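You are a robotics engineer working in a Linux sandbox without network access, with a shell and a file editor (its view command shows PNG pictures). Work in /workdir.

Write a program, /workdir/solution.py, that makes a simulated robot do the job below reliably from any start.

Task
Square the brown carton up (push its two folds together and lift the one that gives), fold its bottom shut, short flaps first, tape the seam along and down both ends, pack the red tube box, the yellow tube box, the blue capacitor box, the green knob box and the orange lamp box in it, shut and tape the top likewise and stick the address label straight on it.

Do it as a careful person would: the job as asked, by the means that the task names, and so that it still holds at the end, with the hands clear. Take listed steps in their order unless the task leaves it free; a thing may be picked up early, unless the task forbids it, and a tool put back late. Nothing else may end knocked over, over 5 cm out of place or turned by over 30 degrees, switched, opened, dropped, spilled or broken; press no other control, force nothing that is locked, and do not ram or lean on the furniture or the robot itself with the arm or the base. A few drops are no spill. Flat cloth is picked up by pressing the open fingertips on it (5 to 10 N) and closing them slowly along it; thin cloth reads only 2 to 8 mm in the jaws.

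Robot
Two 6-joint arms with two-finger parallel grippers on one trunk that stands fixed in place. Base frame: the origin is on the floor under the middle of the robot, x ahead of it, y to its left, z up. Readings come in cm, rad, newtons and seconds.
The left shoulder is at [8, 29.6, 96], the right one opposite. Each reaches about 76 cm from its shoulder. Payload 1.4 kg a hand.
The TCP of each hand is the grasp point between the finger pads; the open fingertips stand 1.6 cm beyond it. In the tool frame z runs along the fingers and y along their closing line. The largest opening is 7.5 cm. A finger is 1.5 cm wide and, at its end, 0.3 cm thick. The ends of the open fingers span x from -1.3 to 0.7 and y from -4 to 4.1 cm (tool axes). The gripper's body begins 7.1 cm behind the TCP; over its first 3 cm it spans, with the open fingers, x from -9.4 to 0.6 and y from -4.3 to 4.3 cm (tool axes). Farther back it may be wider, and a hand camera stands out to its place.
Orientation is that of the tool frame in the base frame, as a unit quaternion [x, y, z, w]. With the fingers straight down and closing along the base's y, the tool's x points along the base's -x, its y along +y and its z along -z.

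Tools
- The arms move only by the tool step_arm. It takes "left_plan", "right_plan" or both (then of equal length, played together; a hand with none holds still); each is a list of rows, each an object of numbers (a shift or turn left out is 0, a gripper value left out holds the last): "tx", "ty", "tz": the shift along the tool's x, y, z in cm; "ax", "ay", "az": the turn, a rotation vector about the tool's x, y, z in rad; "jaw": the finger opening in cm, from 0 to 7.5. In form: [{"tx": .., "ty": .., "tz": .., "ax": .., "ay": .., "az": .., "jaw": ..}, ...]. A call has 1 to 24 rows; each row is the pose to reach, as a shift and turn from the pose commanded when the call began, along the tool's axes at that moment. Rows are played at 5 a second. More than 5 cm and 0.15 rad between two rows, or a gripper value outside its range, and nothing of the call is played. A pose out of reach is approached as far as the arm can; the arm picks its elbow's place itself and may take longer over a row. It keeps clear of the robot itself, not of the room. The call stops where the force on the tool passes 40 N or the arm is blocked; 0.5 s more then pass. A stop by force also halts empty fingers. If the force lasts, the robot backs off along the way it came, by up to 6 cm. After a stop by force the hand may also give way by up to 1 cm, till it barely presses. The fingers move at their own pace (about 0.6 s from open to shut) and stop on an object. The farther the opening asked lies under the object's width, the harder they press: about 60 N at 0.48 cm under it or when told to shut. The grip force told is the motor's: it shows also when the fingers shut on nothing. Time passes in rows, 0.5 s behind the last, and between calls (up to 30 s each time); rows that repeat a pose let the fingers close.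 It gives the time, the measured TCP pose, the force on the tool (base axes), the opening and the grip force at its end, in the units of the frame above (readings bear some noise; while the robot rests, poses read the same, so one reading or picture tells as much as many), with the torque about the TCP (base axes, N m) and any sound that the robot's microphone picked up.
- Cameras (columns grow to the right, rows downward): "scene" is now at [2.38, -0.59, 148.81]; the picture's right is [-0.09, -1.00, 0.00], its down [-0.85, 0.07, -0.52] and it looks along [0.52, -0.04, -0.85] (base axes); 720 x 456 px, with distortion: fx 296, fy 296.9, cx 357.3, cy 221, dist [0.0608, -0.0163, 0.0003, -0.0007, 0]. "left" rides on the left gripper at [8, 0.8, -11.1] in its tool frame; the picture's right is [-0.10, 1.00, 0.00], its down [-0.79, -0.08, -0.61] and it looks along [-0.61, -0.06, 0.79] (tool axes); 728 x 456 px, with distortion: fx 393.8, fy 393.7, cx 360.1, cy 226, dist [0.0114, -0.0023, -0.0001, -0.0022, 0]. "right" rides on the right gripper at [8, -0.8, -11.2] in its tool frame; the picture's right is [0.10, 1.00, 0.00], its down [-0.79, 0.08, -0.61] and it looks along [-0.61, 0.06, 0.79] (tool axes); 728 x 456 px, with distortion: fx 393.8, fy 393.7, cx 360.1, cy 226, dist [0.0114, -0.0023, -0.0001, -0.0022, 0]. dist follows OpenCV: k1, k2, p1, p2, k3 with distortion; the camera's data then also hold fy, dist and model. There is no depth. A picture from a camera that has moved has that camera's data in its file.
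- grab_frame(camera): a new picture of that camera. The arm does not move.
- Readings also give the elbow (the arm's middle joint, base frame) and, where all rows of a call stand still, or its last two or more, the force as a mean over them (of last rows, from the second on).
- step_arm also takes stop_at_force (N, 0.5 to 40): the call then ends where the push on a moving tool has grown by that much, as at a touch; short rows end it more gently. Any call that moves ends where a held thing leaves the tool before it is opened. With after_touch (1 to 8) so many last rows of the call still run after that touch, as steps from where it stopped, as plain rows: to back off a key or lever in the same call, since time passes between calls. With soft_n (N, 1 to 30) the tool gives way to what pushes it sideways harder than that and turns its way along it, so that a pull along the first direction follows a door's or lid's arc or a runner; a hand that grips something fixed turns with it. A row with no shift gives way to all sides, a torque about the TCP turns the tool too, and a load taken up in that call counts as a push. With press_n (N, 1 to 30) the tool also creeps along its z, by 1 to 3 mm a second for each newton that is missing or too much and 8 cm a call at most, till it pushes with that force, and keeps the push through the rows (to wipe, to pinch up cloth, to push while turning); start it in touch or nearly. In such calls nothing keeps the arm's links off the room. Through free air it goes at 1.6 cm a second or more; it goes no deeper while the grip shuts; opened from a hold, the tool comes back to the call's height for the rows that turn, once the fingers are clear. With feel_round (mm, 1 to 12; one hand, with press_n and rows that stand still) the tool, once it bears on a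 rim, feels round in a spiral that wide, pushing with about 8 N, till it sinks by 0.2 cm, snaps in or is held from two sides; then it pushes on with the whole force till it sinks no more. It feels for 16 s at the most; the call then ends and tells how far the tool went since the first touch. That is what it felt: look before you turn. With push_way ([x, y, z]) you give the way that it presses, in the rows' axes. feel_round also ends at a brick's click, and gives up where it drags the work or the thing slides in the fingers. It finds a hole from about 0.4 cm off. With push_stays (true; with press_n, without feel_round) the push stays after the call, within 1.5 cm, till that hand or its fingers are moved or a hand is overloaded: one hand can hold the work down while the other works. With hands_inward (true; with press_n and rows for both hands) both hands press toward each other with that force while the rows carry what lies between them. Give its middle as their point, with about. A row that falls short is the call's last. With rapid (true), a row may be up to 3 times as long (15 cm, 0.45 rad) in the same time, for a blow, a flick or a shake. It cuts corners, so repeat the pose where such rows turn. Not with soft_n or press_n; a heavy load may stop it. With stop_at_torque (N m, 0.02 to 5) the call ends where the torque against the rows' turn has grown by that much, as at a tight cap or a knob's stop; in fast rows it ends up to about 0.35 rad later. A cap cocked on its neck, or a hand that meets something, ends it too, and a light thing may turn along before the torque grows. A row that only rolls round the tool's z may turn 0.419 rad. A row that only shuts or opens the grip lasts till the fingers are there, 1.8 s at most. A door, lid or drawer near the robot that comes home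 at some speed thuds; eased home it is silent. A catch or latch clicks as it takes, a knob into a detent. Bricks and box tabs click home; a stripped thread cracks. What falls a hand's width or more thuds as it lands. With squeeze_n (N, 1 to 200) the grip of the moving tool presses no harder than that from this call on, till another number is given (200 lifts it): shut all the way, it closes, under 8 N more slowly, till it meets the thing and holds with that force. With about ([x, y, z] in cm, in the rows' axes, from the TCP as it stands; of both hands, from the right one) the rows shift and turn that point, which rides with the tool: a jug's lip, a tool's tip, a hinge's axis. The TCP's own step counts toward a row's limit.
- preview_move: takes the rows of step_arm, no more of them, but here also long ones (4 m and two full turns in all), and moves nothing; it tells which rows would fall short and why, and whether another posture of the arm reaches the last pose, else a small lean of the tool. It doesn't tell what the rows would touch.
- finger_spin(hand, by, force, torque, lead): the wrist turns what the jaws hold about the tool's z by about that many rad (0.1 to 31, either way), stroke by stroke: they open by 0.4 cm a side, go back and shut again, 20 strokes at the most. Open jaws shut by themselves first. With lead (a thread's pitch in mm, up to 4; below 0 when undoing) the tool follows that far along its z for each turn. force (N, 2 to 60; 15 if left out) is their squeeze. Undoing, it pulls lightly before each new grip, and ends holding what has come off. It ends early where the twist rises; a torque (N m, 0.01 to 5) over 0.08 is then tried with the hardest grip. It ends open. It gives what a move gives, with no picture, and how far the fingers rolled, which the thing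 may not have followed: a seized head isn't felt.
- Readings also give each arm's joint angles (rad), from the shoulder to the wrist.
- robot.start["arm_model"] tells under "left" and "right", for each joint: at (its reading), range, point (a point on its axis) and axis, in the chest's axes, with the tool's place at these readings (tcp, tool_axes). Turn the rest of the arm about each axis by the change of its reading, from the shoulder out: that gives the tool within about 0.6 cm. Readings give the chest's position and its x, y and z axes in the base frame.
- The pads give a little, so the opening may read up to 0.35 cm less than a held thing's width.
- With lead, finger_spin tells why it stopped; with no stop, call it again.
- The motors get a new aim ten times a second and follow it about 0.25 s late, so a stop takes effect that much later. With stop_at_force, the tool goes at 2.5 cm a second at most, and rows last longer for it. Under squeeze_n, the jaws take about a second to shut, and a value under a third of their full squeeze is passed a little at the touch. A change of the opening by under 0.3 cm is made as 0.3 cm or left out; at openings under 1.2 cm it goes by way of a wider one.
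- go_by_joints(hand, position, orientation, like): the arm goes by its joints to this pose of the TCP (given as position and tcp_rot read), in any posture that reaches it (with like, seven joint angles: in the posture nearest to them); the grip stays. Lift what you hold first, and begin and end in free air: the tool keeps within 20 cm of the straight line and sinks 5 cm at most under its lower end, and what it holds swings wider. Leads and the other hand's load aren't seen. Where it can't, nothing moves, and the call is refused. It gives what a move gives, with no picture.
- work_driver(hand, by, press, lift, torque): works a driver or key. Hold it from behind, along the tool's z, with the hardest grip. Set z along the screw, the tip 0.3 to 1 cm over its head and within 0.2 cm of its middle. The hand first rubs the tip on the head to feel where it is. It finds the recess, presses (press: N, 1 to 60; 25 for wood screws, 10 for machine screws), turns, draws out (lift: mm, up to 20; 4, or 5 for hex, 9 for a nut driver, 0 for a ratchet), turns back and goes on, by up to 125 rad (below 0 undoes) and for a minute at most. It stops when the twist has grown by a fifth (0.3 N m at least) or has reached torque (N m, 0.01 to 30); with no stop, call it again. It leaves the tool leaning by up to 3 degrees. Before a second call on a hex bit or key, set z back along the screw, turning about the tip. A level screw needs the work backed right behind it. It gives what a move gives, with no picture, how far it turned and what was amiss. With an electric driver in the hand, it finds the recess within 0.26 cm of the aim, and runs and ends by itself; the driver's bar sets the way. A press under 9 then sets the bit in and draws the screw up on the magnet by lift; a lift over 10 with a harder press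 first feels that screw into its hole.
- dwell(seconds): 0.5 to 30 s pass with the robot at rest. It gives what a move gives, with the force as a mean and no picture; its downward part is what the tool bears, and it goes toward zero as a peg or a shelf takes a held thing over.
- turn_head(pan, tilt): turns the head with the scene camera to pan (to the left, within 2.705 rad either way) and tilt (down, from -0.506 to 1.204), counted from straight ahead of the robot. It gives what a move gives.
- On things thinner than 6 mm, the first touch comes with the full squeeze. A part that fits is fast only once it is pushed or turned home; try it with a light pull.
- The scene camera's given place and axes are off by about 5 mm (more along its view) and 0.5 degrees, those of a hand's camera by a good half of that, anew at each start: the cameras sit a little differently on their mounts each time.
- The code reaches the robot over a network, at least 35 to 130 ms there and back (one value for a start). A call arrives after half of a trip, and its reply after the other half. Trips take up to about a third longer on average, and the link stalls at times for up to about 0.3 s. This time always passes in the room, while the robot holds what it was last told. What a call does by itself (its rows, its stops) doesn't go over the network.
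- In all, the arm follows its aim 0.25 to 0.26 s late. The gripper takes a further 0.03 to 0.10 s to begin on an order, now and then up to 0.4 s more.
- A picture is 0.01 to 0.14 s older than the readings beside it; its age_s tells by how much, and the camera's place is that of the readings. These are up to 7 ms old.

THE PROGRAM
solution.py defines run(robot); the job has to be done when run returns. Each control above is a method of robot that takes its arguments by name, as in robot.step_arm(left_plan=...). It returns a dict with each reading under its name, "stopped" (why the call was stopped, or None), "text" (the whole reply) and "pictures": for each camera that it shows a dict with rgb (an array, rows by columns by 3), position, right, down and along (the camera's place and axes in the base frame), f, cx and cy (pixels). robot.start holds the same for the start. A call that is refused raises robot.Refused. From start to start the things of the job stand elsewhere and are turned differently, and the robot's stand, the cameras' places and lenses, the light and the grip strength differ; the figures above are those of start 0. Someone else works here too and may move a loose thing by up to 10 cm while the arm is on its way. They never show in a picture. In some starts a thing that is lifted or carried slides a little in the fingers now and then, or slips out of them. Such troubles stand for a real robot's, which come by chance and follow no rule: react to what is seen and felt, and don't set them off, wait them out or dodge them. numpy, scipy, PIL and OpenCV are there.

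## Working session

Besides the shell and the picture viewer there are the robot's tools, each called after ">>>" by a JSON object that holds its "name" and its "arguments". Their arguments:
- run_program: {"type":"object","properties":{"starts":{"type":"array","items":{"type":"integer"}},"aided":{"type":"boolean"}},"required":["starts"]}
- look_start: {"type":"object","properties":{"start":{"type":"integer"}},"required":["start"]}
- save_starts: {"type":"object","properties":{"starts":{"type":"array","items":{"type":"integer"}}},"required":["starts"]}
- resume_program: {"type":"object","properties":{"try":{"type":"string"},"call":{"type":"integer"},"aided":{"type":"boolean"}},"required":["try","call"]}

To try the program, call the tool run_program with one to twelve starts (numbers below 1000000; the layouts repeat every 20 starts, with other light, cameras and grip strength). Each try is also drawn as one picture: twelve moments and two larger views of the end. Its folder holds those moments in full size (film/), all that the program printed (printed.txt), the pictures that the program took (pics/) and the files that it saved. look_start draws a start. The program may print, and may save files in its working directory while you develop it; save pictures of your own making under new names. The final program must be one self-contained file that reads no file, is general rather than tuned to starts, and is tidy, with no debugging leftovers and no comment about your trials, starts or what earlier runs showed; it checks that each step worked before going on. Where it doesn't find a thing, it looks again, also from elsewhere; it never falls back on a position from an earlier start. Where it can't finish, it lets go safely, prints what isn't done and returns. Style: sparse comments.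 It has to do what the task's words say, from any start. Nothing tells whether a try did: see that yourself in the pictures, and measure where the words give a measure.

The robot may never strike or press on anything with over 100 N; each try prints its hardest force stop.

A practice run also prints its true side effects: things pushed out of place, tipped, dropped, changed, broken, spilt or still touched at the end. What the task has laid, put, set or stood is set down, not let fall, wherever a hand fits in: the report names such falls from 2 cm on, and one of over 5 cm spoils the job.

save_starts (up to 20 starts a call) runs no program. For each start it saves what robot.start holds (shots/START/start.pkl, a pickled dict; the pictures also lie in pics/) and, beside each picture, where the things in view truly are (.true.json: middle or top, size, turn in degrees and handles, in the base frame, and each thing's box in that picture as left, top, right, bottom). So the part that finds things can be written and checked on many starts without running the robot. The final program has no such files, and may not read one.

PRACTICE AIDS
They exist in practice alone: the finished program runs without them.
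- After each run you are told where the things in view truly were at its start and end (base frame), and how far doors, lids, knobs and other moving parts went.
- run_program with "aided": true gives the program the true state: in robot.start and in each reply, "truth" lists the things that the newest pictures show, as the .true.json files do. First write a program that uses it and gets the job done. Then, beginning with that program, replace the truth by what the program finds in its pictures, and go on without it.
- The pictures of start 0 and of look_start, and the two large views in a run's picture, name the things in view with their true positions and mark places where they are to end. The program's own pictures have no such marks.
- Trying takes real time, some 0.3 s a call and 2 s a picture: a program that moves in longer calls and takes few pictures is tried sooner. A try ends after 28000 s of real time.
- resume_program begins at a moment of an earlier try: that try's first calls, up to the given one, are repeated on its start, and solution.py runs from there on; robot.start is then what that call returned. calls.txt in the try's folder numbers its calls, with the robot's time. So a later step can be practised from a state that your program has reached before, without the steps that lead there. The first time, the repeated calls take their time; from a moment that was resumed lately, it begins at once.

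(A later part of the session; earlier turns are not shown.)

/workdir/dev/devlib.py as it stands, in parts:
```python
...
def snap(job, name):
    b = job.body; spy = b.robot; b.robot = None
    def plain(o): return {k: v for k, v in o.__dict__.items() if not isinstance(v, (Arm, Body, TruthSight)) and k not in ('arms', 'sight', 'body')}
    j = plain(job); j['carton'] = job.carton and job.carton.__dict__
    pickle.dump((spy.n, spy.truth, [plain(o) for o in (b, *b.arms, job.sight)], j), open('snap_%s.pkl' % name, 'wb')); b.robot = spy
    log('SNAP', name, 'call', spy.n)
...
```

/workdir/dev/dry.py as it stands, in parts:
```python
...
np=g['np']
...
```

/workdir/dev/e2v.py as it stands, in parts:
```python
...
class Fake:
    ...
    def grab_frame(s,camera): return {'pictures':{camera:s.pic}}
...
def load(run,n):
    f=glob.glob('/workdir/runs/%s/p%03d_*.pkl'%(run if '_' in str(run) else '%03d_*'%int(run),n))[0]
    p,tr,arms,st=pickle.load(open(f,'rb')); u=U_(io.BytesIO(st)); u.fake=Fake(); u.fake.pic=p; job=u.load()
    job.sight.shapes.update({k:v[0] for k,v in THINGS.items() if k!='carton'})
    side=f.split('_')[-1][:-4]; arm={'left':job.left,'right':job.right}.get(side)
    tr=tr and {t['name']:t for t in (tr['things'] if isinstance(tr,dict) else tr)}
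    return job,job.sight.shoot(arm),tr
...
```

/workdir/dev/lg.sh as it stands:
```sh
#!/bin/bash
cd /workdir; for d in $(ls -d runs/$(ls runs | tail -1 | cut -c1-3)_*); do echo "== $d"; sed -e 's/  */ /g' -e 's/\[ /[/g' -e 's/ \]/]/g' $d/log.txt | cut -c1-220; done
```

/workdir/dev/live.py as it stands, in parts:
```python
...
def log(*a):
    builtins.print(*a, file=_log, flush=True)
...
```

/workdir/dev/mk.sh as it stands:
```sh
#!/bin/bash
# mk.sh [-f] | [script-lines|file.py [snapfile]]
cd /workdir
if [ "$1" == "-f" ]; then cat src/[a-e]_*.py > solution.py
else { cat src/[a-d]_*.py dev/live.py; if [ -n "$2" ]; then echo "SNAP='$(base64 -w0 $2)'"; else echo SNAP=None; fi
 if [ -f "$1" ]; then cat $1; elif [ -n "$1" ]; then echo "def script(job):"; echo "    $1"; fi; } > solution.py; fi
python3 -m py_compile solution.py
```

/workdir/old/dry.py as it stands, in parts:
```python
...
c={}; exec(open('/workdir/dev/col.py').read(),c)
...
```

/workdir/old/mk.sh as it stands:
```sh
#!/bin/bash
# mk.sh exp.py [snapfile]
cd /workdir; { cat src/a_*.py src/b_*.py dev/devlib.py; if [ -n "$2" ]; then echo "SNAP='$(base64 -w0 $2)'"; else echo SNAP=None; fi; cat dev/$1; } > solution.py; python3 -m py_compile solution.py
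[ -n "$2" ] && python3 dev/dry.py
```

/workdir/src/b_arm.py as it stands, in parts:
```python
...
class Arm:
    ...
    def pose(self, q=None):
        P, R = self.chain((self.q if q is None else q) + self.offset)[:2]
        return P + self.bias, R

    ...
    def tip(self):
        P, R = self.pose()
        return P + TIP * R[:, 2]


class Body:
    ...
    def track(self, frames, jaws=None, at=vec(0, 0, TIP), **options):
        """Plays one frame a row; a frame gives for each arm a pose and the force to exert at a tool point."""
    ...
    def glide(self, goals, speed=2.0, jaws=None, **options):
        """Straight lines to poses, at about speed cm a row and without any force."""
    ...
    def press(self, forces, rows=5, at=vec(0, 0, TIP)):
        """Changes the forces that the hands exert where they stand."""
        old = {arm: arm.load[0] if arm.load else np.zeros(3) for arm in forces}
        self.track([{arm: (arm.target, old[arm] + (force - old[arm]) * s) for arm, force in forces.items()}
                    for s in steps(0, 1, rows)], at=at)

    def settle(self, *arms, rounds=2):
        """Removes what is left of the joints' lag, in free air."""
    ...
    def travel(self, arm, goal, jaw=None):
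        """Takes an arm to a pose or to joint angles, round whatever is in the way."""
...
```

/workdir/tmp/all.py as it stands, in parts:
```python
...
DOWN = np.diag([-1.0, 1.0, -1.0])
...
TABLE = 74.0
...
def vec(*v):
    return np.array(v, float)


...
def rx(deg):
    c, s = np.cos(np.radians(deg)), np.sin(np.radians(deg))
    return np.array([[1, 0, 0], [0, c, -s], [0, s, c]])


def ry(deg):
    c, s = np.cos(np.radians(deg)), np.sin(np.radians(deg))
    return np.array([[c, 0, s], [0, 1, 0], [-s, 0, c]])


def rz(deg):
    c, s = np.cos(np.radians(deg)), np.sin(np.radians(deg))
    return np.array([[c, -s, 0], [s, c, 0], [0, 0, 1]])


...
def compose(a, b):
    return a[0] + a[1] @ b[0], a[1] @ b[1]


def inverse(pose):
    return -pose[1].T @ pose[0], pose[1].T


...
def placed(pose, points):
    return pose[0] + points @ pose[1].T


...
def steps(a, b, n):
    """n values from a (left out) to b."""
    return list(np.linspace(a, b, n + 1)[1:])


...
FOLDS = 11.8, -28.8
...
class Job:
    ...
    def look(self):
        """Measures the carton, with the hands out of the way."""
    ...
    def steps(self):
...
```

```bash
cd /workdir; for s in 3 0 8; do echo == $s; grep -v "^#[0-9]*   \(red\|blue\|green\|yellow\|orange\|gun\|grip\)" runs/068_start$s/log.txt | sed -e 's/  */ /g' -e 's/\[ /[/g' | cut -c1-170; done; sed -n '/def square_up/,/self.look()/p' old/src_ctx6/d_job.py | head -60
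```

```text
== 3
#44 t=116 park_gun
#63 t=158 square_up
#63 t=158 put_aside green
#83 t=199 put_aside blue
#103 t=231 put_aside orange
#124 t=270 put_aside red
#147 carton flat 0 [40.7 4.5 1.1] moved [-0.1 -0. 0.3] 0.77 
#147 t=316 stroke 8
#162 carton flat 0 [37.3 -0.1 -0.7] moved [-0.7 -0.1 -0.7] 0.79 bw=178 rw=2
#163 carton flat 0 [37.3 -0.1 -0.7] moved [0. -0. -0.1] 0.78 bw=178 rw=2
#189 carton flat 0 [42.5 -8. 0.1] moved [5.2 -7.9 0.9] 0.28 err [3.8 -32.8 4.1] z 74.2 tilt 0 bbf=0 btf=0 bw=146 fbf=0 lbf=0 ltf=-0 lw=34
#189 carton lying 4 [32.3 7. -6.2] moved [-5. 7.2 -5.5] 0.17 err [-6.4 -17.8 -1.6] z 74.2 tilt 0 bbf=0 btf=0 bw=146 fbf=0 lbf=0 ltf=-0 lw=34
#189 PRINT Trying again: the carton is still flat
#189 t=422 recover
#189 t=422 square_up
#190 carton flat 0 [42.5 -7.4 0. ] moved [5.2 -7.3 0.8] 0.27 err [3.8 -32.2 4. ] z 74.2 tilt 0 bbf=0 btf=0 bw=146 fbf=0 lbf=0 ltf=-0 lw=34
#190 carton flat 0 [44.8 13.3 -6.9] moved [7.5 13.5 -6.2] 0.22 err [6.1 -11.5 -2.9] z 74.2 tilt 0 bbf=0 btf=0 bw=146 fbf=0 lbf=0 ltf=-0 lw=34
#190 PRINT Trying again: the carton is not flat as it should be
#190 t=422 recover
#190 t=422 square_up
#191 carton flat 0 [42.5 -5.1 -0. ] moved [5.2 -5. 0.7] 0.26 err [3.8 -29.9 4. ] z 74.2 tilt 0 bbf=0 btf=0 bw=146 fbf=0 lbf=0 ltf=-0 lw=34
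#191 carton flat 0 [44.8 13.4 -6.9] moved [7.5 13.5 -6.2] 0.22 err [6.1 -11.4 -2.9] z 74.2 tilt 0 bbf=0 btf=0 bw=146 fbf=0 lbf=0 ltf=-0 lw=34
#191 PRINT Stopped: the carton is not flat as it should be
script:1791 | square_up:1053 | lay_out:1033 | look:952
#192 pic scene bbf=0 btf=0 bw=146 fbf=0 lbf=0 ltf=-0 lw=34
END #192 t=422 real 334
== 0
#44 t=115 park_gun
#62 t=156 square_up
#62 t=156 put_aside yellow
#85 t=203 put_aside orange
#106 t=240 put_aside green
#125 t=275 put_aside red
#144 carton flat 0 [46.8 -2.5 24.5] moved [0. 0. 0.] 0.80 err [0.1 0. 0.5] z 74.2 tilt 0 
#144 t=310 stroke 8
#162 carton flat 0 [38.3 0.2 4.5] moved [0.3 0.2 4.5] 0.82 err [-0. 0.1 0.5] z 74.2 tilt 0 
#163 carton flat 0 [38.3 0.3 4.5] moved [-0. 0.1 0. ] 0.81 err [-0. 0.2 0.5] z 74.2 tilt 0 
#163 t=359 stroke 8
#178 carton flat 0 [38.8 -0.4 -2.8] moved [0.8 -0.4 -2.8] 0.84 err [-0. 0. 0.2] z 74.2 tilt 0 
#179 carton flat 0 [38.7 -0.3 -2.6] moved [-0.1 0.1 0.1] 0.83 err [-0.1 0.1 0.4] z 74.2 tilt 0 
#179 t=390 put_aside blue
#179 t=390 draw_out blue
#183 t=401 stroke 5
#192 t=416 search blue
#237 square_up/rest:855 heard: thud
#244 carton flat 0 [40.4 6.1 -7. ] moved [1.6 6.4 -4.4] 0.45 
#244 carton lying 4 [39.7 -0.2 -6.4] moved [0.9 0.1 -3.7] 0.30 
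#244 PRINT Trying again: the carton is still flat
#244 t=541 recover
#244 t=541 square_up
#245 carton flat 0 [40. 3.3 -7.1] moved [1.3 3.6 -4.5] 0.42 
#245 t=541 stroke 8
#260 carton flat 0 [37.8 5.9 -8. ] moved [-0.2 5.9 -8. ] 0.51 
#260 t=572 put_aside blue
#280 carton flat 0 [38.4 10.6 -8. ] moved [0.7 4.7 0. ] 0.79 
#280 t=610 stroke 8
#295 carton flat 0 [37.9 0.8 1.3] moved [-0.1 0.8 1.3] 0.82 
#296 carton flat 0 [38. 0.8 1.1] moved [0.1 0. -0.1] 0.83 
#315 square_up/rest:855 heard: thud
#322 carton flat 0 [39.6 9. -2.8] moved [1.6 8.3 -4. ] 0.45 
#322 carton lying 4 [39.3 2.8 -2.3] moved [1.3 2. -3.4] 0.31 
#322 PRINT Trying again: the carton is still flat
#322 t=715 recover
#322 t=715 square_up
#323 carton flat 0 [39.5 7.5 -2.5] moved [1.5 6.7 -3.7] 0.43 
#323 t=715 stroke 8
#337 carton flat 0 [38.1 6.7 -4. ] moved [0.1 6.7 -4. ] 0.54 
#338 carton flat 0 [38.3 9.4 -4. ] moved [0.2 2.6 0. ] 0.81 
#338 t=746 stroke 8
#352 carton flat 0 [38.3 0.5 -0.7] moved [0.3 0.5 -0.7] 0.81 
#353 carton flat 0 [38.2 0.5 -0.6] moved [-0.1 0. 0.1] 0.82 
#379 carton flat 0 [40.1 4. 5. ] moved [1.9 3.5 5.6] 0.25 err [1. 1.4 6. ] z 74.2 tilt 0 bbf=-0 btf=-1 bw=130 lbf=-1 lw=50 rbf=0
#379 carton lying 4 [36.3 -0.9 -0.6] moved [-1.9 -1.5 -0.1] 0.29 err [-2.8 -3.5 0.5] z 74.2 tilt 0 bbf=-0 btf=-1 bw=130 lbf=-1 lw=50 rbf=0
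#380 carton lying 4 [36.2 -0.9 -0.7] moved [-2. -1.5 -0.1] 0.28 err [-2.9 -3.5 0.5] z 74.2 tilt 0 bbf=-0 btf=-1 bw=130 lbf=-1 lw=50 rbf=0
#380 carton lying 4 [36.1 -6.5 -0.8] moved [-2.1 -7.1 -0.2] 0.34 err [-3. -9.1 0.3] z 74.2 tilt 0 bbf=-0 btf=-1 bw=130 lbf=-1 lw=50 rbf=0
#380 PRINT Stopped: the carton is not lying as it should be
script:1791 | square_up:1097 | look:952
#381 pic scene bbf=-0 btf=-1 bw=130 lbf=-1 lw=50 rbf=0
END #381 t=846 real 670
== 8
#46 table scene [43.2 -7.8 -0.2] 0.27 err tilt None
#46 t=120 park_gun
#66 t=165 square_up
#66 t=165 put_aside green
#87 t=207 put_aside yellow
#107 t=242 put_aside blue
#128 carton flat 0 [27.3 -4.8 -5.3] moved [0. 0. 0.] 0.56 err [-0.4 -0.1 0.7] z 74.2 tilt 0 btf=0 bw=178 rtf=-0 rw=2
#128 t=286 stroke 8
#145 carton flat 0 [33. -1.8 2.7] moved [0.5 0.2 2.7] 0.66 err [-0.3 -0. 0.7] z 74.2 tilt 0 bw=178 rw=2
#146 carton flat 0 [33. -1.8 2.6] moved [0. 0. -0.1] 0.67 err [-0.3 -0. 0.6] z 74.2 tilt 0 bw=178 rw=2
#146 t=323 put_aside red
#146 t=323 draw_out red
#150 t=334 stroke 5
#159 t=349 search red
#182 t=392 put_aside orange
#234 carton flat 0 [39.1 3.3 -8.9] moved [6.1 5.1 -11.5] 0.23 err [3.1 -11.2 -3.9] z 79.0 tilt 14 ftf=2 lbf=-1 ltf=-1 lw=2
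#234 carton lying 4 [34.5 -0. -6.8] moved [1.5 1.8 -9.4] 0.31 err [-1.5 -14.5 -0.3] z 79.0 tilt 14 ftf=2 lbf=-1 ltf=-1 lw=2
#235 carton lying 4 [27.8 1. -8.3] moved [-5.2 2.8 -10.9] 0.34 err [-8.2 -13.5 -1.8] z 79.0 tilt 14 ftf=2 lbf=-1 ltf=-1 lw=2
#235 carton lying 4 [34.5 -0. -6.8] moved [1.5 1.8 -9.4] 0.30 err [-1.5 -14.5 -0.3] z 79.0 tilt 14 ftf=2 lbf=-1 ltf=-1 lw=2
#235 PRINT Trying again: the carton is not lying as it should be
#235 t=513 recover
#235 t=513 square_up
#236 carton lying 4 [27.8 1. -8.3] moved [-5.2 2.8 -10.9] 0.34 err [-8.2 -13.5 -1.8] z 79.0 tilt 14 ftf=2 lbf=-1 ltf=-1 lw=2
#236 carton lying 4 [34.5 -0.1 -6.6] moved [1.5 1.7 -9.2] 0.29 err [-1.5 -14.6 -0.1] z 79.0 tilt 14 ftf=2 lbf=-1 ltf=-1 lw=2
#236 PRINT Trying again: the carton is not lying as it should be
#236 t=513 recover
#236 t=513 square_up
#237 carton lying 4 [27.8 1. -8.2] moved [-5.2 2.8 -10.8] 0.33 err [-8.2 -13.5 -1.7] z 79.0 tilt 14 ftf=2 lbf=-1 ltf=-1 lw=2
#237 carton lying 4 [34.5 -0. -6.8] moved [1.5 1.8 -9.4] 0.30 err [-1.5 -14.5 -0.3] z 79.0 tilt 14 ftf=2 lbf=-1 ltf=-1 lw=2
#237 PRINT Stopped: the carton is not lying as it should be
script:1791 | square_up:1053 | lay_out:1033 | look:952
#238 pic scene ftf=2 lbf=-1 ltf=-1 lw=2
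END #238 t=513 real 428
    def square_up(self):
        """Pushes the two folds together, lifts the right one and bends the corners past square, so that they stay."""
        body, left, right = self.body, self.left, self.right
        self.lay_out()
        c, (a, b) = self.carton, FOLDS
        W, grips = rz(c.yaw), {left: rx(-35) @ ry(-10) @ DOWN, right: rx(38) @ ry(-10) @ DOWN}

        def hand(arm, y, z, fy=0, fz=0):
            return compose(c.base, tip(vec(0, y, z), grips[arm])), W @ vec(0, fy, fz)

        def arc(angle, fy=0, fz=0):
            return hand(right, y + 17 * (1 - np.cos(np.radians(angle))), z + 17 * np.sin(np.radians(angle)) - 0.6, fy, fz)
        body.travel(left, hand(left, a + 1.7, 6)[0], jaw=0)
        body.travel(right, hand(right, b - 1.7, 6)[0], jaw=0)
        body.track([{left: hand(left, a + 1.7, h), right: hand(right, b - 1.7, h)} for h in steps(6, 0.2, 7)])
        body.press({left: -3 * Z, right: -3 * Z}, 4)
        low, z = left.tip[2] - TABLE - 0.2, right.tip[2] - TABLE + 0.6
        body.glide({left: hand(left, a + 0.4, low)[0], right: hand(right, b - 1.7, z)[0]}, speed=0.4)
        body.settle(right)
        body.move(right, hand(right, b + 0.1, z)[0], speed=0.4)
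        body.press({left: W @ vec(0, -6, -6), right: W @ vec(0, 6, 0)})
        y = placed(inverse(c.base), right.tip)[1]
        body.track([{right: hand(right, b + 0.1, z + h, 6)} for h in steps(0, 2, 5)])
        body.press({left: W @ vec(0, -14, -8), right: W @ vec(0, 14, 0)})
        frames = []
        for angle in steps(7.5, 85, 31):
            _, fy, fz = unit(vec(0, a, 0) - placed(inverse(c.base), arc(angle)[0][0])) * np.interp(angle, [8, 30], [14, 6])
            frames.append({left: hand(left, a + 0.4, low, -fy, -4), right: arc(angle, fy, fz)})
        body.track(frames)
        body.press({left: W @ vec(0, -2, -4), right: W @ vec(0, 2.5, -8)})
        body.press({left: 0 * Z})
        self.place(Carton('lying', c.x, c.y, c.yaw))
        body.move(left, hand(left, a + 4, 4)[0], speed=0.7)
        body.move(left, hand(left, a + 10, 16)[0])
        self.rest(left)
        body.track([{right: arc(angle, force / 4 * (angle < 120), -force)} for angle, force in zip(steps(85, 150, 22), steps(9, 3.5, 22))])
        body.wait(4)
        body.track([{right: arc(angle)} for angle in steps(150, 50, 28)])
        body.shift(right, W @ vec(0, -5, 3), speed=0.8)
        self.rest()
        view = self.sight.shoot()
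        if self.shows(view, c):
            self.place(c)
            raise Failed('the carton is still flat')
        self.look()
```

```bash
cd /workdir; for s in 3 0; do grep "square_up:" runs/068_start$s/where.txt | head -26 | sed -e 's/  */ /g' -e 's/\[ /[/g' -e 's/ \]/]/g' -e 's/-0\. /0 /g' -e 's/\. / /g' -e 's/\.\]/]/g' -e 's/ w0.00//g' ; echo; done;  grep "square_up:" runs/064_start3/where.txt | head -26 | sed -e 's/  */ /g' -e 's/\[ /[/g' -e 's/ \]/]/g' -e 's/-0\. /0 /g' -e 's/\. / /g' -e 's/\.\]/]/g' -e 's/ w0.00//g'
```

```text
164 360 square_up:1062 L [37.3 13.4 79.7] e[-0.2 0.1 -0.3] f[1 1 2] R [37.6 -29.8 117.9] e[-0.5 0.2 0.9] f[-1 1 -5]
165 366 square_up:1063 L [37.3 13.3 79.7] e[-0.2 -0.1 -0.3] f[0 2 4] R [37.4 -30.8 80.9] e[0.4 -0.1 0.9] f[1 3 2]
166 366 square_up:1063 L [37.3 13.3 79.7] e[-0.2 -0.1 -0.3] f[0 2 3] R [36.6 -30.7 79.9] e[-0.4 0 -0.1] f[1 1 1]
167 368 square_up:1064 L [37.2 13.2 74] e[-0.2 -0.1 -0.2] f[0 1 3] R [36.7 -30.6 74.2] e[-0.2 0 -0] f[1 0 3]
168 370 square_up:1065 L [37.3 13.2 73.9] e[-0.1 -0.2 -0.3] f[2 2 8] R [36.8 -30.7 74] e[-0.1 -0.1 -0.2] f[-1 1 6]
169 371 square_up:1067 L [37.3 13.1 73.9] e[-0.1 1 0.2] f[-7 10 10] R [36.5 -30.5 74.3] e[-0.4 0.1 -0.2] f[4 -1 -6]
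170 372 square_up:1068 L [37.3 13.1 73.9] e[-0.1 1 0.2] f[-6 11 10] R [37.5 -30.8 74.5] e[0.6 -0.2 0.1] f[0 -2 -4]
171 373 square_up:1068 L [37.3 13.1 73.9] e[-0.1 1.1 0.2] f[-8 10 10] R [36.7 -30.6 74.5] e[-0.2 0 0.1] f[4 -1 -4]
172 375 square_up:1071 L [37.4 13.3 74] e[0 0.1 0.3] f[-5 0 6] R [37.3 -27.6 74.6] e[0.4 -0.4 0.2] f[5 -6 -3]
173 377 square_up:1072 L [37.3 13.1 73.9] e[-0.1 0 0.2] f[-5 6 11] R [37.2 -27.4 74.6] e[0.3 -0.1 0.2] f[2 -9 -3]
174 378 square_up:1073 L [37.3 13.1 73.9] e[-0.2 0 0.2] f[-4 5 10] R [37.4 -27.3 76.7] e[0.4 0 0.3] f[0 -7 -5]
175 380 square_up:1074 L [37.2 13 73.9] e[-0.2 -0.1 0.2] f[-4 9 12] R [37.4 -27.1 77] e[0.5 0.2 0.6] f[-1 -12 0]
176 386 square_up:1081 L [37.4 13.2 74] e[-0.1 0 0.3] f[-6 4 8] R [37.8 -16.9 90.1] e[0.6 -5 -0.7] f[1 -4 0]
177 387 square_up:1081 L [37.3 13.2 73.9] e[-0.1 0 0.2] f[-4 4 9] R [37.5 -11.2 91.4] e[0.4 0.7 0.6] f[-5 -4 2]
178 389 square_up:1082 L [37.4 13.2 73.9] e[-0.1 0.1 0.2] f[-4 3 8] R [37.6 -11.3 91.2] e[0.4 0.6 0.4] f[-5 -3 7]
179 391 square_up:1083 L [37.4 13.2 74] e[-0.1 0.1 0.3] f[-3 2 6] R [37.5 -11.3 91.2] e[0.4 0.6 0.4] f[-5 -3 7]
180 393 square_up:1085 L [37.7 16.8 78.1] e[0.1 -0.3 0.1] f[-1 -1 -4] R [37.6 -11.3 91.2] e[0.4 0.6 0.4] f[-5 -2 8]
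181 395 square_up:1086 L [38 23 90.1] e[0.4 -0.1 0.1] f[0 -2 -4] R [37.5 -11.3 91.2] e[0.4 0.6 0.4] f[-5 -3 7]
183 404 square_up:1088 L [37.9 29.9 117.4] e[-0.4 0.1 0.8] f[-1 4 -3] R [36.6 1.8 82] e[-0.8 -1.5 -1.8] f[-5 -6 2]
184 409 square_up:1089 L [38 29.9 117.5] e[-0.4 0.1 0.9] f[0 3 -3] R [36.7 1.8 82] e[-0.6 -1.5 -1.8] f[-5 -5 1]
185 414 square_up:1090 L [38 29.9 117.6] e[-0.4 0 1] f[0 3 -2] R [36.8 -18.8 88.5] e[-0.2 2.6 1.6] f[0 2 2]
186 415 square_up:1090 L [38 29.9 117.6] e[-0.4 0 1] f[0 2 -3] R [37.1 -21.4 86.9] e[0.1 0 0.1] f[0 1 4]
187 418 square_up:1091 L [38 29.9 117.6] e[-0.4 0 1] f[0 2 -2] R [37.2 -26.3 89.9] e[0.2 0 0.1] f[-7 4 -2]

218 474 square_up:1062 L [37.1 29.7 119.4] e[-0.4 -0.4 0.5] f[1 1 2] R [37.2 -30.4 120.2] e[-0.5 -0.3 1.9] f[-1 0 -1]
219 479 square_up:1062 L [39.2 13.3 79.8] e[-0.2 0.1 -0.2] f[1 1 3] R [37.2 -30.4 120.3] e[-0.4 -0.3 2] f[0 -1 -0]
220 485 square_up:1063 L [39.2 13 79.8] e[-0.2 -0.1 -0.2] f[1 1 3] R [37.6 -30.9 80.8] e[0.3 -0.1 0.8] f[1 2 2]
221 486 square_up:1063 L [39.2 13 79.8] e[-0.2 -0.1 -0.2] f[0 2 2] R [36.9 -30.6 79.8] e[-0.4 0.2 -0.2] f[1 1 1]
222 488 square_up:1064 L [39 13 74.2] e[-0.3 -0.2 0] f[0 1 4] R [37.1 -30.7 74.1] e[-0.2 0.1 -0.1] f[0 1 4]
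223 489 square_up:1065 L [39.3 13 74.2] e[-0.1 -0.2 -0] f[-2 1 6] R [37 -30.7 74] e[-0.3 0.1 -0.2] f[1 -2 7]
224 490 square_up:1067 L [39.5 12.4 74.2] e[0.2 0.6 0.2] f[-6 3 2] R [36.9 -30.6 74.4] e[-0.4 0.2 -0.1] f[6 -2 -4]
225 491 square_up:1068 L [39.7 11.9 74.2] e[0.4 0 0.2] f[-6 2 4] R [37.6 -30.9 74.5] e[0.3 -0.1 0.1] f[0 0 -4]
226 492 square_up:1068 L [39.7 11.8 74.2] e[0.4 0 0.2] f[-6 2 4] R [37.3 -31 74.4] e[0 -0.2 -0.1] f[5 -3 -3]
227 494 square_up:1071 L [39.7 11.9 74.2] e[0.4 0 0.2] f[-7 3 4] R [37.9 -29 74.3] e[0.5 -0.5 -0.2] f[4 -7 -4]
228 495 square_up:1072 L [39.5 11.8 74.2] e[0.3 -0.1 0.2] f[-5 7 12] R [37.8 -28.8 74.2] e[0.4 -0.3 -0.2] f[1 -11 -2]
229 497 square_up:1073 L [39.5 11.8 74.2] e[0.3 -0.1 0.2] f[-5 9 12] R [38.2 -28.8 76.5] e[0.8 -0.3 -0] f[0 -9 -4]
230 498 square_up:1074 L [39.5 11.7 74.2] e[0.2 -0.2 0.2] f[-2 12 13] R [38.2 -28.6 76.8] e[0.8 -0.1 0.4] f[0 -15 -4]
231 504 square_up:1081 L [39.6 11.9 74.2] e[0.4 0 0.2] f[-5 7 9] R [44 -24.8 90.4] e[5.9 -11.6 -0.4] f[2 -23 5]
232 506 square_up:1081 L [39.6 11.9 74.2] e[0.4 0 0.2] f[-5 6 9] R [49.8 -21.1 95.3] e[11.7 -7.9 4.5] f[3 -24 13]
233 507 square_up:1082 L [39.6 11.9 74.2] e[0.4 0 0.2] f[-2 5 10] R [49.9 -22.3 93.2] e[11.8 -9.2 2.4] f[6 -22 11]
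234 509 square_up:1083 L [39.6 12 74.1] e[0.3 0.1 0.1] f[-4 3 6] R [49.6 -22.4 92.9] e[11.5 -9.3 2.1] f[4 -23 11]
235 511 square_up:1085 L [38.6 19.6 75.3] e[-0.8 3.7 -2.7] f[-1 9 -9] R [41 -18.6 88] e[2.9 -5.4 -2.8] f[0 -12 6]
236 513 square_up:1086 L [40.7 24.3 89.1] e[1 2.4 -0.9] f[1 2 -4] R [39.2 -16.5 87.7] e[1.1 -3.3 -3.1] f[1 -7 2]
238 523 square_up:1088 L [37.1 30.3 119.3] e[-0.4 0.2 0.5] f[2 1 4] R [38.3 0.8 81.9] e[-0.5 -1.3 -1.9] f[-5 -4 1]
239 527 square_up:1089 L [37.1 30.3 119.2] e[-0.4 0.2 0.4] f[1 1 4] R [38.6 1.1 82.1] e[-0.2 -1 -1.7] f[-4 -4 2]
240 533 square_up:1090 L [37.1 30.3 119.2] e[-0.4 0.2 0.3] f[2 1 3] R [37.6 -20 88.4] e[0 2.7 1.5] f[0 2 2]
241 534 square_up:1090 L [37.1 30.3 119.2] e[-0.4 0.2 0.3] f[2 2 3] R [37.5 -22.5 86.7] e[-0.2 0.2 -0.1] f[1 1 3]
242 536 square_up:1091 L [37.1 30.3 119.2] e[-0.4 0.2 0.3] f[1 1 4] R [37.6 -27.6 89.8] e[0.1 0 -0.1] f[-6 4 -0]
297 653 square_up:1062 L [37.7 14.3 79.8] e[-0.1 0.1 -0.2] f[0 1 4] R [37.3 -30.4 119.5] e[-0.3 -0.3 1.2] f[-1 1 -3]
298 658 square_up:1063 L [37.7 14.2 79.8] e[0 -0.1 -0.2] f[1 1 2] R [39.9 -29.9 81.3] e[1.3 -0.1 1.3] f[0 2 2]

162 367 square_up:1046 L [40.6 12.8 79.7] e[-0.2 0 -0.3] f[2 2 2] R [37.7 -29.9 117.8] e[-0.5 0.1 0.8] f[-1 2 3]
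163 372 square_up:1047 L [40.6 12.6 79.7] e[-0.1 -0.1 -0.3] f[2 1 3] R [42 -31.5 82.2] e[1 -0.2 2.2] f[-6 4 -0]
164 374 square_up:1047 L [40.6 12.6 79.7] e[-0.1 -0.1 -0.3] f[1 2 2] R [41.1 -31.4 79.9] e[0.1 -0.1 -0.1] f[-5 4 0]
165 376 square_up:1048 L [40.6 12.6 74.2] e[-0.1 -0.1 -0] f[1 0 2] R [41 -31.2 74.3] e[0 0.1 0.1] f[1 1 4]
166 377 square_up:1049 L [40.7 12.6 74] e[-0.1 -0.2 -0.2] f[0 2 5] R [41 -31.3 74] e[0 0 -0.2] f[1 1 5]
167 378 square_up:1051 L [41.1 12.1 74] e[0.3 0.6 0.2] f[-6 7 7] R [40.6 -31.1 74.3] e[-0.4 0.2 -0.2] f[6 -2 -4]
168 379 square_up:1052 L [41.1 12 74] e[0.4 0.6 0.2] f[-5 7 7] R [41.3 -31.5 74.6] e[0.3 -0.2 0] f[1 0 -4]
169 380 square_up:1052 L [41.1 12 74] e[0.4 0.6 0.2] f[-4 7 9] R [40.8 -31.5 74.5] e[-0.2 -0.2 -0.1] f[5 -2 -4]
170 382 square_up:1053 L [41.1 12.1 74] e[0.4 0.7 0.2] f[-4 7 8] R [40.9 -29.8 74.4] e[-0.1 -0.3 -0.2] f[6 -5 -4]
171 383 square_up:1054 L [41 11.9 74] e[0.3 0.5 0.2] f[-4 11 12] R [40.6 -28.7 74.7] e[-0.4 0.8 0.1] f[6 -6 -5]
172 385 square_up:1056 L [41.1 11.9 74] e[0.3 0.5 0.2] f[-4 11 12] R [40.5 -28.6 76.7] e[-0.5 0.9 0.1] f[0 -3 -5]
173 386 square_up:1057 L [41 11.8 74] e[0.3 0.4 0.2] f[-6 14 14] R [40.3 -28.3 77] e[-0.7 1.2 0.4] f[2 -10 -5]
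174 392 square_up:1062 L [41.1 12 74] e[0.4 0.5 0.2] f[-6 10 11] R [41.1 -17.9 90.2] e[0.3 -4.8 -0.8] f[1 -5 1]
175 394 square_up:1062 L [41.1 12 74] e[0.3 0.6 0.2] f[-5 8 11] R [41.2 -12.4 91.5] e[0.3 0.7 0.6] f[0 -3 -1]
176 395 square_up:1063 L [41.1 12.1 73.9] e[0.4 0.6 0.1] f[-5 8 11] R [41.3 -12.7 91.3] e[0.4 0.5 0.4] f[1 -1 4]
177 397 square_up:1064 L [41.1 12 74] e[0.4 0.6 0.2] f[-6 6 8] R [41.3 -12.7 91.3] e[0.4 0.5 0.4] f[1 -1 4]
178 399 square_up:1066 L [40.6 14.9 77.9] e[-0.1 -0.2 -0.1] f[-1 -2 -4] R [41.2 -12.7 91.3] e[0.4 0.4 0.4] f[1 -2 4]
179 401 square_up:1067 L [41 20.8 90.3] e[0.4 -0.2 0.3] f[0 -1 -2] R [41.2 -12.7 91.3] e[0.4 0.4 0.4] f[1 -2 4]
181 410 square_up:1069 L [38 30 117.4] e[-0.4 0.1 0.8] f[0 2 3] R [41.4 2 86.5] e[0.7 0 2.5] f[-6 -9 13]
182 415 square_up:1070 L [38 30 117.5] e[-0.4 0.1 0.8] f[0 2 3] R [41.8 2.5 86.5] e[1.1 0.5 2.6] f[-6 -8 10]
183 420 square_up:1071 L [38 30 117.4] e[-0.4 0.1 0.7] f[0 2 3] R [40.9 -20.1 88.8] e[0 2.5 1.8] f[-1 2 2]
184 421 square_up:1071 L [38 30 117.4] e[-0.4 0.1 0.7] f[0 2 3] R [40.9 -22.8 87] e[0 -0.1 0] f[-1 0 3]
185 424 square_up:1072 L [38 30 117.4] e[-0.4 0.1 0.7] f[1 2 2] R [41.1 -27.7 90.2] e[0.1 -0.1 0.2] f[-7 4 -1]
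```

```bash
cd /workdir; cat > dev/snap.py <<'E'
import sys,pickle,glob
f=glob.glob('/workdir/runs/%s/p%03d_*.pkl'%(sys.argv[1],int(sys.argv[2])))[0]
p,tr,arms,st=pickle.load(open(f,'rb'))
pickle.dump((int(sys.argv[2]),{},st),open('/workdir/tmp/snap.pkl','wb'))
E
cat > dev/x4.py <<'E'
def script(job):
    body, left, right = job.body, job.left, job.right
    job.look()
    c, (a, b) = job.carton, FOLDS
    W = rz(c.yaw)
    def th(tag, cam='scene'):
        SPY.grab_frame(camera=cam); l, r = (placed(inverse(c.base), x.tip) for x in (left, right))
        ang = [x['now'] if 'back' not in n else 180 - x['now'] for n, x in SPY.seen.items() if 'now' in x and n.endswith('wall')]
        log('#%d' % SPY.n, tag, 'L', l[1:].round(2).tolist(), 'R', r[1:].round(2).tolist(), 'f', left.force.round(), right.force.round(), 'w %.2f' % right.width, 'theta', ang[:1])
    def trial(w, tilt, force=14):
        log('--- w', w, 'tilt', tilt)
        grips = {left: rx(-35) @ ry(-10) @ DOWN, right: rx(tilt) @ ry(-10) @ DOWN}
        dy, dz = (w / 2 + 0.3) * np.cos(np.radians(tilt)), w / 2 * np.sin(np.radians(tilt))
        def hand(arm, y, z, fy=0, fz=0):
            k = arm is right
            return compose(c.base, tip(vec(0, y - dy * k, z + dz * k), grips[arm])), W @ vec(0, fy, fz)
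        body.travel(left, hand(left, a + 1.2, 4)[0], jaw=0)
        body.travel(right, hand(right, b - 1.2, 4)[0], jaw=w)
        body.settle(left, right)
        body.track([{left: hand(left, a + 1.2, h), right: hand(right, b - 1.2, h)} for h in steps(4, 0.2, 6)])
        body.press({left: -2.5 * Z, right: -2.5 * Z}, 4); th('down')
        low, z = left.tip[2] - TABLE, right.tip[2] - TABLE - dz
        body.track([{left: hand(left, a + 1.2 - s, low, -6 * s, -2), right: hand(right, b - 1.2 + 1.2 * s, z, 6 * s, -2)} for s in steps(0, 1, 8)]); th('closed')
        body.press({left: W @ vec(0, -9, -6), right: W @ vec(0, 9, -1)}); th('9N')
        body.track([{right: hand(right, b, z + h, 9)} for h in steps(0, 2, 5)]); th('lift2')
        body.press({left: W @ vec(0, 2 - force, -7), right: W @ vec(0, force, 0)}); th('full')
        body.track([{right: hand(right, b + h * h / 34, z + h, force)} for h in steps(2, 4, 4)]); th('lift4')
        body.track([{right: hand(right, b, z + h, 3), left: hand(left, a + 0.2, low, -3, -2)} for h in steps(4, 0.5, 6)])
        body.glide({left: hand(left, a + 2, 1)[0], right: hand(right, b - 2, 1)[0]}, speed=0.6)
        body.glide({left: hand(left, a + 2, 4)[0], right: hand(right, b - 2, 4)[0]}); th('after')
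    for w, tilt in ((0, 38), (1.0, 38), (0, 38), (0, 19), (1.4, 38)):
        trial(w, tilt)
E
python3 dev/snap.py 068_start0 179; dev/mk.sh dev/x4.py tmp/snap.pkl; for s in 0 11; do grep -h "lying\|PRINT" runs/064_start$s/log.txt | head -3 | cut -c1-200; done
```

```text
#202 PRINT Trying again: the left hand cannot reach [72. 12. 80.]
#206 PRINT Trying again: the left hand cannot reach [81. 16. 83.]
#207 PRINT Trying again: the left hand cannot reach [81. 16. 83.]
#209   carton lying 0 [40.9 -4.2 -2.3] moved [ 0.2 -4.1 -1.5] 0.30  bbf=0 btf=0 bw=178 rbf=-0 rtf=-0 rw=2
#209 PRINT Trying again: the carton is still flat
#235   carton lying 0 [42.5 -1.7 -2.5] moved [ 1.8 -0.6 -2. ] 0.62  bbf=0 btf=0 bw=100 lbf=0 lw=80 rbf=-0 rtf=-0 rw=80
```

>>> {"name": "resume_program", "arguments": {"try": "068_start0", "call": 179, "aided": true}}

```text
start 0: the program ran to its end; ended at 506 s after 110 calls; force stops 0; side effects: none; picture: runs/069_start0/film.png
truly, at the start (base frame, cm): brown carton middle [46.7, -2.5, 74.2], turned -66.0 degrees; red tube box middle [38.9, 17.9, 76.0], turned -174.0 degrees; brown carton inside top [42.7, -4.2, 82.8], turned -66.0 degrees; yellow tube box middle [38.3, 37.1, 76.0], turned 0.0 degrees; blue capacitor box middle [66.4, 3.7, 75.5], turned -73.0 degrees; green knob box middle [52.2, 28.8, 75.6], turned -81.0 degrees; orange lamp box middle [32.9, -35.0, 75.5], turned -4.0 degrees; address label middle [66.3, 22.7, 81.5], turned -113.0 degrees; brown carton left wall middle [45.3, 0.8, 74.9], turned to 2.0 degrees (shut 90.0, open 0.0); brown carton left bottom flap middle [37.1, -2.9, 74.9], turned to 0.0 degrees (shut 90.0, open 0.0); brown carton left top flap middle [53.6, 4.4, 74.9], turned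 to 0.0 degrees (shut 90.0, open 0.0); red tape gun middle [53.4, -43.3, 76.9], turned 10.0 degrees; brown carton right bottom flap middle [46.7, -24.8, 74.5], turned to -0.0 degrees (shut 90.0, open 0.0); brown carton back bottom flap middle [45.0, -21.8, 75.2], turned to 0.0 degrees (shut 90.0, open 0.0); brown carton front bottom flap middle [38.1, -6.2, 74.2], turned to 0.0 degrees (shut 90.0, open 0.0); brown carton front top flap middle [55.3, 1.3, 74.2], turned to 0.0 degrees (shut 90.0, open 0.0)
truly, at the end (base frame, cm): brown carton middle [40.0, -0.4, 74.2], turned -90.0 degrees; red tube box middle [36.5, 41.6, 76.0], turned -92.0 degrees; brown carton inside top [35.6, -0.4, 82.8], turned -90.0 degrees; yellow tube box middle [59.1, 41.7, 76.0], turned -91.0 degrees; blue capacitor box middle [66.4, 3.7, 75.5], turned -73.0 degrees; green knob box middle [57.7, 31.8, 75.6], turned -135.0 degrees; orange lamp box middle [34.0, -47.6, 75.5], turned -1.0 degrees; address label middle [66.3, 22.7, 81.5], turned -113.0 degrees; brown carton left wall middle [40.0, 3.1, 75.0], turned to 3.1 degrees (shut 90.0, open 0.0); brown carton right wall middle [39.9, -20.9, 74.6], turned to 3.1 degrees (shut 90.0, open 0.0); brown carton left bottom flap middle [31.1, 3.2, 75.0], turned to 0.0 degrees (shut 90.0, open 0.0); brown carton right bottom flap middle [30.9, -20.8, 74.6], turned to -0.0 degrees (shut 90.0, open 0.0); brown carton left top flap middle [49.0, 3.1, 75.0], turned to 0.0 degrees (shut 90.0, open 0.0); brown carton back wall middle [39.9, -17.4, 75.5], turned to 176.9 degrees (shut 90.0, open 0.0); brown carton front bottom flap middle [30.6, -0.3, 74.2], turned to 0.0 degrees (shut 90.0, open 0.0); brown carton right top flap middle [48.9, -21.0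, 74.6], turned to -0.0 degrees (shut 90.0, open 0.0)
truly, parts that move: brown carton left wall turns from 90 (shut) to 0 (open) degrees: 2 at the start, 2 to 19.8 on the way, 3.1 at the end; brown carton left bottom flap turns from 90 (shut) to 0 (open) degrees: 0 at the start, 0 to 0 on the way, 0 at the end; brown carton left top flap turns from 90 (shut) to 0 (open) degrees: 0 at the start, 0 to 0 on the way, 0 at the end; brown carton right bottom flap turns from 90 (shut) to 0 (open) degrees: -0 at the start, -0 to -0 on the way, -0 at the end; brown carton back bottom flap turns from 90 (shut) to 0 (open) degrees: 0 at the start, 0 to 0 on the way, 0 at the end; brown carton front bottom flap turns from 90 (shut) to 0 (open) degrees: 0 at the start, 0 to 0 on the way, 0 at the end; brown carton front top flap turns from 90 (shut) to 0 (open) degrees: 0 at the start, 0 to 0 on the way, 0 at the end; brown carton back wall turns from 90 (shut) to 0 (open) degrees: 178 at the start, 160.2 to 178 on the way, 176.9 at the end
Done.
```

```bash
cd /workdir; dev/lg.sh
```

```text
== runs/069_start0
#180 carton flat 0 [38.7 -0.3 -2.6] moved [-0.1 0.1 0.1] 0.84 err [-0.1 0.1 0.4] z 74.2 tilt 0 
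--- w 0 tilt 38
#188 down L [12.84, 0.25] R [-30.03, 0.04] f [1. 0. 4.] [-4. 1. 8.] w 0.00 theta [2.0]
#190 closed L [11.99, 0.41] R [-28.7, 0.15] f [4. 7. -3.] [2. -10. -2.] w 0.00 theta [2.0]
#192 9N L [11.91, 0.36] R [-28.59, 0.18] f [4. 8. 1.] [2. -12. -3.] w 0.00 theta [2.0]
#194 lift2 L [11.94, 0.33] R [-28.53, 2.33] f [4. 10. 0.] [0. -8. -5.] w 0.00 theta [2.0]
#196 full L [11.88, 0.35] R [-28.46, 2.61] f [5. 12. 2.] [1. -15. -4.] w 0.00 theta [2.0]
#198 lift4 L [11.9, 0.4] R [-28.21, 4.73] f [4. 13. 3.] [-1. -15. -3.] w 0.00 theta [2.0]
#202 after L [13.64, 4.93] R [-31.36, 4.18] f [-2. -1. -4.] [-0. 0. -3.] w 0.00 theta [2.0]
--- w 1.0 tilt 38
#210 down L [12.8, 0.23] R [-30.62, 0.45] f [0. 1. 6.] [1. 0. 7.] w 0.99 theta [2.0]
#212 closed L [11.98, 0.36] R [-29.27, 0.63] f [2. 8. -0.] [2. -11. -1.] w 0.96 theta [2.0]
#214 9N L [11.94, 0.36] R [-29.2, 0.68] f [0. 11. 4.] [2. -14. -3.] w 0.93 theta [2.0]
#216 lift2 L [11.94, 0.36] R [-29.1, 2.72] f [1. 10. 3.] [-0. -8. -4.] w 0.96 theta [2.0]
#218 full L [11.95, 0.33] R [-28.83, 3.07] f [2. 13. 5.] [0. -13. -3.] w 0.93 theta [9.9]
#220 lift4 L [11.95, 0.33] R [-28.26, 5.47] f [3. 14. 5.] [-0. -14. -2.] w 0.93 theta [18.5]
#224 after L [13.68, 4.11] R [-31.66, 4.61] f [0. -1. -4.] [-0. 1. -3.] w 0.99 theta [2.0]
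--- w 0 tilt 38
#232 down L [12.87, 0.19] R [-29.98, 0.05] f [2. 3. 8.] [-0. -1. 5.] w 0.00 theta [2.0]
#234 closed L [12.27, 0.26] R [-28.41, 0.22] f [3. 10. 8.] [3. -9. -3.] w 0.00 theta [2.0]
#236 9N L [12.27, 0.26] R [-28.34, 0.36] f [2. 13. 13.] [4. -12. -4.] w 0.00 theta [2.5]
#238 lift2 L [12.1, 0.25] R [-28.3, 2.62] f [0. 12. 11.] [-0. -8. -4.] w 0.00 theta [10.1]
#240 full L [12.07, 0.28] R [-28.15, 3.02] f [2. 16. 14.] [2. -14. -3.] w 0.00 theta [11.3]
#242 lift4 L [12.0, 0.25] R [-27.52, 5.38] f [3. 17. 13.] [-0. -13. -2.] w 0.00 theta [19.8]
#246 after L [13.58, 4.3] R [-31.33, 4.34] f [-2. -2. -4.] [0. 1. -3.] w 0.00 theta [2.3]
--- w 0 tilt 19
#253 down L [13.03, 0.23] R [-30.1, 0.03] f [1. 2. 8.] [0. -1. 7.] w 0.00 theta [2.3]
#255 closed L [11.87, 0.34] R [-28.96, 0.03] f [5. 6. 0.] [5. -10. -0.] w 0.00 theta [2.0]
#257 9N L [11.88, 0.32] R [-28.89, 0.06] f [4. 10. 5.] [3. -12. -1.] w 0.00 theta [2.0]
#259 lift2 L [11.88, 0.3] R [-28.74, 2.07] f [5. 9. 4.] [-2. -10. -4.] w 0.00 theta [8.8]
#261 full L [11.78, 0.32] R [-28.58, 2.32] f [2. 14. 5.] [-2. -12. -4.] w 0.00 theta [9.6]
#263 lift4 L [11.79, 0.37] R [-28.23, 4.32] f [3. 13. 5.] [-2. -13. -3.] w 0.00 theta [16.5]
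#267 after L [13.65, 4.2] R [-30.94, 4.24] f [-2. -2. -4.] [-1. 1. -4.] w 0.00 theta [3.1]
--- w 1.4 tilt 38
#275 down L [12.74, 0.19] R [-30.85, 0.56] f [1. 3. 8.] [0. 1. 6.] w 1.40 theta [3.1]
#277 closed L [12.21, 0.26] R [-29.21, 0.67] f [0. 11. 8.] [4. -10. -4.] w 1.36 theta [2.3]
#279 9N L [12.13, 0.27] R [-29.19, 0.69] f [2. 14. 14.] [1. -10. -4.] w 1.33 theta [2.3]
#281 lift2 L [11.87, 0.27] R [-29.16, 3.01] f [1. 13. 12.] [-0. -8. -4.] w 1.36 theta [10.2]
#283 full L [11.8, 0.3] R [-29.01, 3.43] f [1. 16. 12.] [1. -14. -4.] w 1.33 theta [11.5]
#285 lift4 L [11.81, 0.29] R [-28.37, 5.66] f [1. 16. 13.] [-1. -12. -2.] w 1.33 theta [19.5]
#289 after L [13.25, 4.22] R [-32.05, 4.71] f [1. -2. -4.] [0. 1. -3.] w 1.40 theta [3.1]
#289 PRINT Done.
END #289 t=506 real 161
```

```bash
cd /workdir; cat > dev/x4.py <<'E'
def script(job):
    body, left, right = job.body, job.left, job.right
    a, b = FOLDS
    def th(tag, cam='scene'):
        SPY.grab_frame(camera=cam); l, r = (placed(inverse(c.base), x.tip) for x in (left, right))
        ang = [x['now'] if 'back' not in n else 180 - x['now'] for n, x in SPY.seen.items() if 'now' in x and n.endswith('wall')]
        G = W.T @ right.pose()[1]
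        log('#%d' % SPY.n, tag, 'L', l[1:].round(2).tolist(), 'R', r[1:].round(2).tolist(), 'tilt %.1f' % np.degrees(np.arcsin(G[2, 1])), 'd %.2f' % np.linalg.norm(l - r), 'f', left.force.round()[1:], right.force.round()[1:], 'th', ang[:1])
    def trial(h0, lt=35, w=4, force=13):
        log('--- h0', h0, 'left', lt)
        t0 = np.degrees(np.arcsin(h0 / w))
        def L(y, z, fy=0, fz=0):
            return compose(c.base, tip(vec(0, y, z), rx(-lt) @ ry(-10) @ DOWN)), W @ vec(0, fy, fz)
        def R(y, z, fy=0, fz=0, t=t0):
            return compose(c.base, tip(vec(0, y, z) + rx(t) @ Y * w / 2, rx(t) @ ry(-5) @ DOWN)), W @ vec(0, fy, fz)
        body.travel(left, L(a + 0.9, 4)[0], jaw=0)
        body.travel(right, R(b - 0.8, 4.5)[0], jaw=w)
        body.settle(left, right)
        body.track([{left: L(a + 0.9, h), right: R(b - 0.8, h + 1.3 - h0)} for h in steps(4, 0.2, 6)])
        body.press({left: -6 * Z, right: -2 * Z}, 4); th('down')
        y, low = placed(inverse(c.base), left.tip)[1:]
        z = right.tip[2] - TABLE - h0 / 2
        end = y - 0.3 - a + b
        body.track([{left: L(y, low, -4 * s, -6), right: R(b - 0.8 + (end - b + 0.8) * s, z, 6 * s, -2)} for s in steps(0, 1, 8)]); th('closed')
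        body.track([{left: L(y, low, -4 - 4 * s, -6), right: R(end, z, 6 + 3 * s, 2 * s - 2, t0 + 3 * s)} for s in steps(0, 1, 4)]); th('9N')
        body.track([{right: R(end, z + h, 9, 0, t0 + 3 + 2 * h)} for h in steps(0, 2, 5)]); th('lift2')
        body.press({left: W @ vec(0, 2 - force, -7), right: W @ vec(0, force, 0)}); th('full')
        body.track([{right: R(end + h * h / 34, z + h, force, -h / 5, t0 + 3 + 2 * h)} for h in steps(2, 5, 5)]); th('lift5')
        body.track([{right: R(end, z + h, 3, 0, t0 + 3 + 2 * h), left: L(y, low, -3, -2)} for h in steps(5, 0.3, 7)])
        body.glide({left: L(a + 2, 1)[0], right: R(b - 1, 1.5)[0]}, speed=0.6)
        body.glide({left: L(a + 2, 4)[0], right: R(b - 1, 4.5)[0]})
    for args in ((1.0,), (0.75,), (0.5,), (0.3,), (1.0, 22)):
        job.look(); c = job.carton; W = rz(c.yaw)
        trial(*args)
E
dev/mk.sh dev/x4.py tmp/snap.pkl
```

```text
(no output)
```

>>> {"name": "resume_program", "arguments": {"try": "068_start0", "call": 179, "aided": true}}

```text
start 0: the program ran to its end; ended at 568 s after 117 calls; force stops 0; side effects: none; picture: runs/070_start0/film.png
truly, at the start (base frame, cm): brown carton middle [46.7, -2.5, 74.2], turned -66.0 degrees; red tube box middle [38.9, 17.9, 76.0], turned -174.0 degrees; brown carton inside top [42.7, -4.2, 82.8], turned -66.0 degrees; yellow tube box middle [38.3, 37.1, 76.0], turned 0.0 degrees; blue capacitor box middle [66.4, 3.7, 75.5], turned -73.0 degrees; green knob box middle [52.2, 28.8, 75.6], turned -81.0 degrees; orange lamp box middle [32.9, -35.0, 75.5], turned -4.0 degrees; address label middle [66.3, 22.7, 81.5], turned -113.0 degrees; brown carton left wall middle [45.3, 0.8, 74.9], turned to 2.0 degrees (shut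 90.0, open 0.0); brown carton left bottom flap middle [37.1, -2.9, 74.9], turned to 0.0 degrees (shut 90.0, open 0.0); brown carton left top flap middle [53.6, 4.4, 74.9], turned to 0.0 degrees (shut 90.0, open 0.0); red tape gun middle [53.4, -43.3, 76.9], turned 10.0 degrees; brown carton right bottom flap middle [46.7, -24.8, 74.5], turned to -0.0 degrees (shut 90.0, open 0.0); brown carton back bottom flap middle [45.0, -21.8, 75.2], turned to 0.0 degrees (shut 90.0, open 0.0); brown carton front bottom flap middle [38.1, -6.2, 74.2], turned to 0.0 degrees (shut 90.0, open 0.0); brown carton front top flap middle [55.3, 1.3, 74.2], turned to 0.0 degrees (shut 90.0, open 0.0)
truly, at the end (base frame, cm): red tube box middle [36.5, 41.6, 76.0], turned -92.0 degrees; brown carton inside top [34.5, 2.0, 82.8], turned -92.0 degrees; yellow tube box middle [59.1, 41.7, 76.0], turned -91.0 degrees; blue capacitor box middle [66.4, 3.7, 75.5], turned -73.0 degrees; orange lamp box middle [34.0, -47.6, 75.5], turned -1.0 degrees; address label middle [66.3, 22.7, 81.5], turned -113.0 degrees; brown carton right wall middle [38.2, -18.6, 74.5], turned to 2.0 degrees (shut 90.0, open 0.0); brown carton left wall middle [39.0, 5.4, 74.9], turned to 2.0 degrees (shut 90.0, open 0.0); brown carton back wall middle [38.4, -15.1, 75.2], turned to 178.0 degrees (shut 90.0, open 0.0); brown carton right top flap middle [47.2, -18.9, 74.5], turned to 0.1 degrees (shut 90.0, open 0.0); brown carton left bottom flap middle [30.0, 5.7, 74.9], turned to 0.1 degrees (shut 90.0, open 0.0); brown carton left top flap middle [48.0, 5.1, 74.9], turned to 0.0 degrees (shut 90.0, open 0.0); brown carton back top flap middle [47.7, -15.4, 75.2], turned to 0.0 degrees (shut 90.0, open 0.0);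 brown carton back bottom flap middle [29.0, -14.8, 75.2], turned to 0.1 degrees (shut 90.0, open 0.0); brown carton front bottom flap middle [29.5, 2.2, 74.2], turned to 0.1 degrees (shut 90.0, open 0.0); brown carton front top flap middle [48.3, 1.6, 74.2], turned to 0.1 degrees (shut 90.0, open 0.0)
truly, parts that move: brown carton left wall turns from 90 (shut) to 0 (open) degrees: 2 at the start, 2 to 2 on the way, 2 at the end; brown carton left bottom flap turns from 90 (shut) to 0 (open) degrees: 0 at the start, 0 to 0.1 on the way, 0.1 at the end; brown carton left top flap turns from 90 (shut) to 0 (open) degrees: 0 at the start, 0 to 0 on the way, 0 at the end; brown carton right bottom flap turns from 90 (shut) to 0 (open) degrees: -0 at the start, -0 to -0 on the way, -0 at the end; brown carton back bottom flap turns from 90 (shut) to 0 (open) degrees: 0 at the start, 0 to 0.1 on the way, 0.1 at the end; brown carton front bottom flap turns from 90 (shut) to 0 (open) degrees: 0 at the start, 0 to 0.1 on the way, 0.1 at the end; brown carton front top flap turns from 90 (shut) to 0 (open) degrees: 0 at the start, 0 to 0.1 on the way, 0.1 at the end; brown carton back wall turns from 90 (shut) to 0 (open) degrees: 178 at the start, 178 to 178 on the way, 178 at the end
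Done.
```

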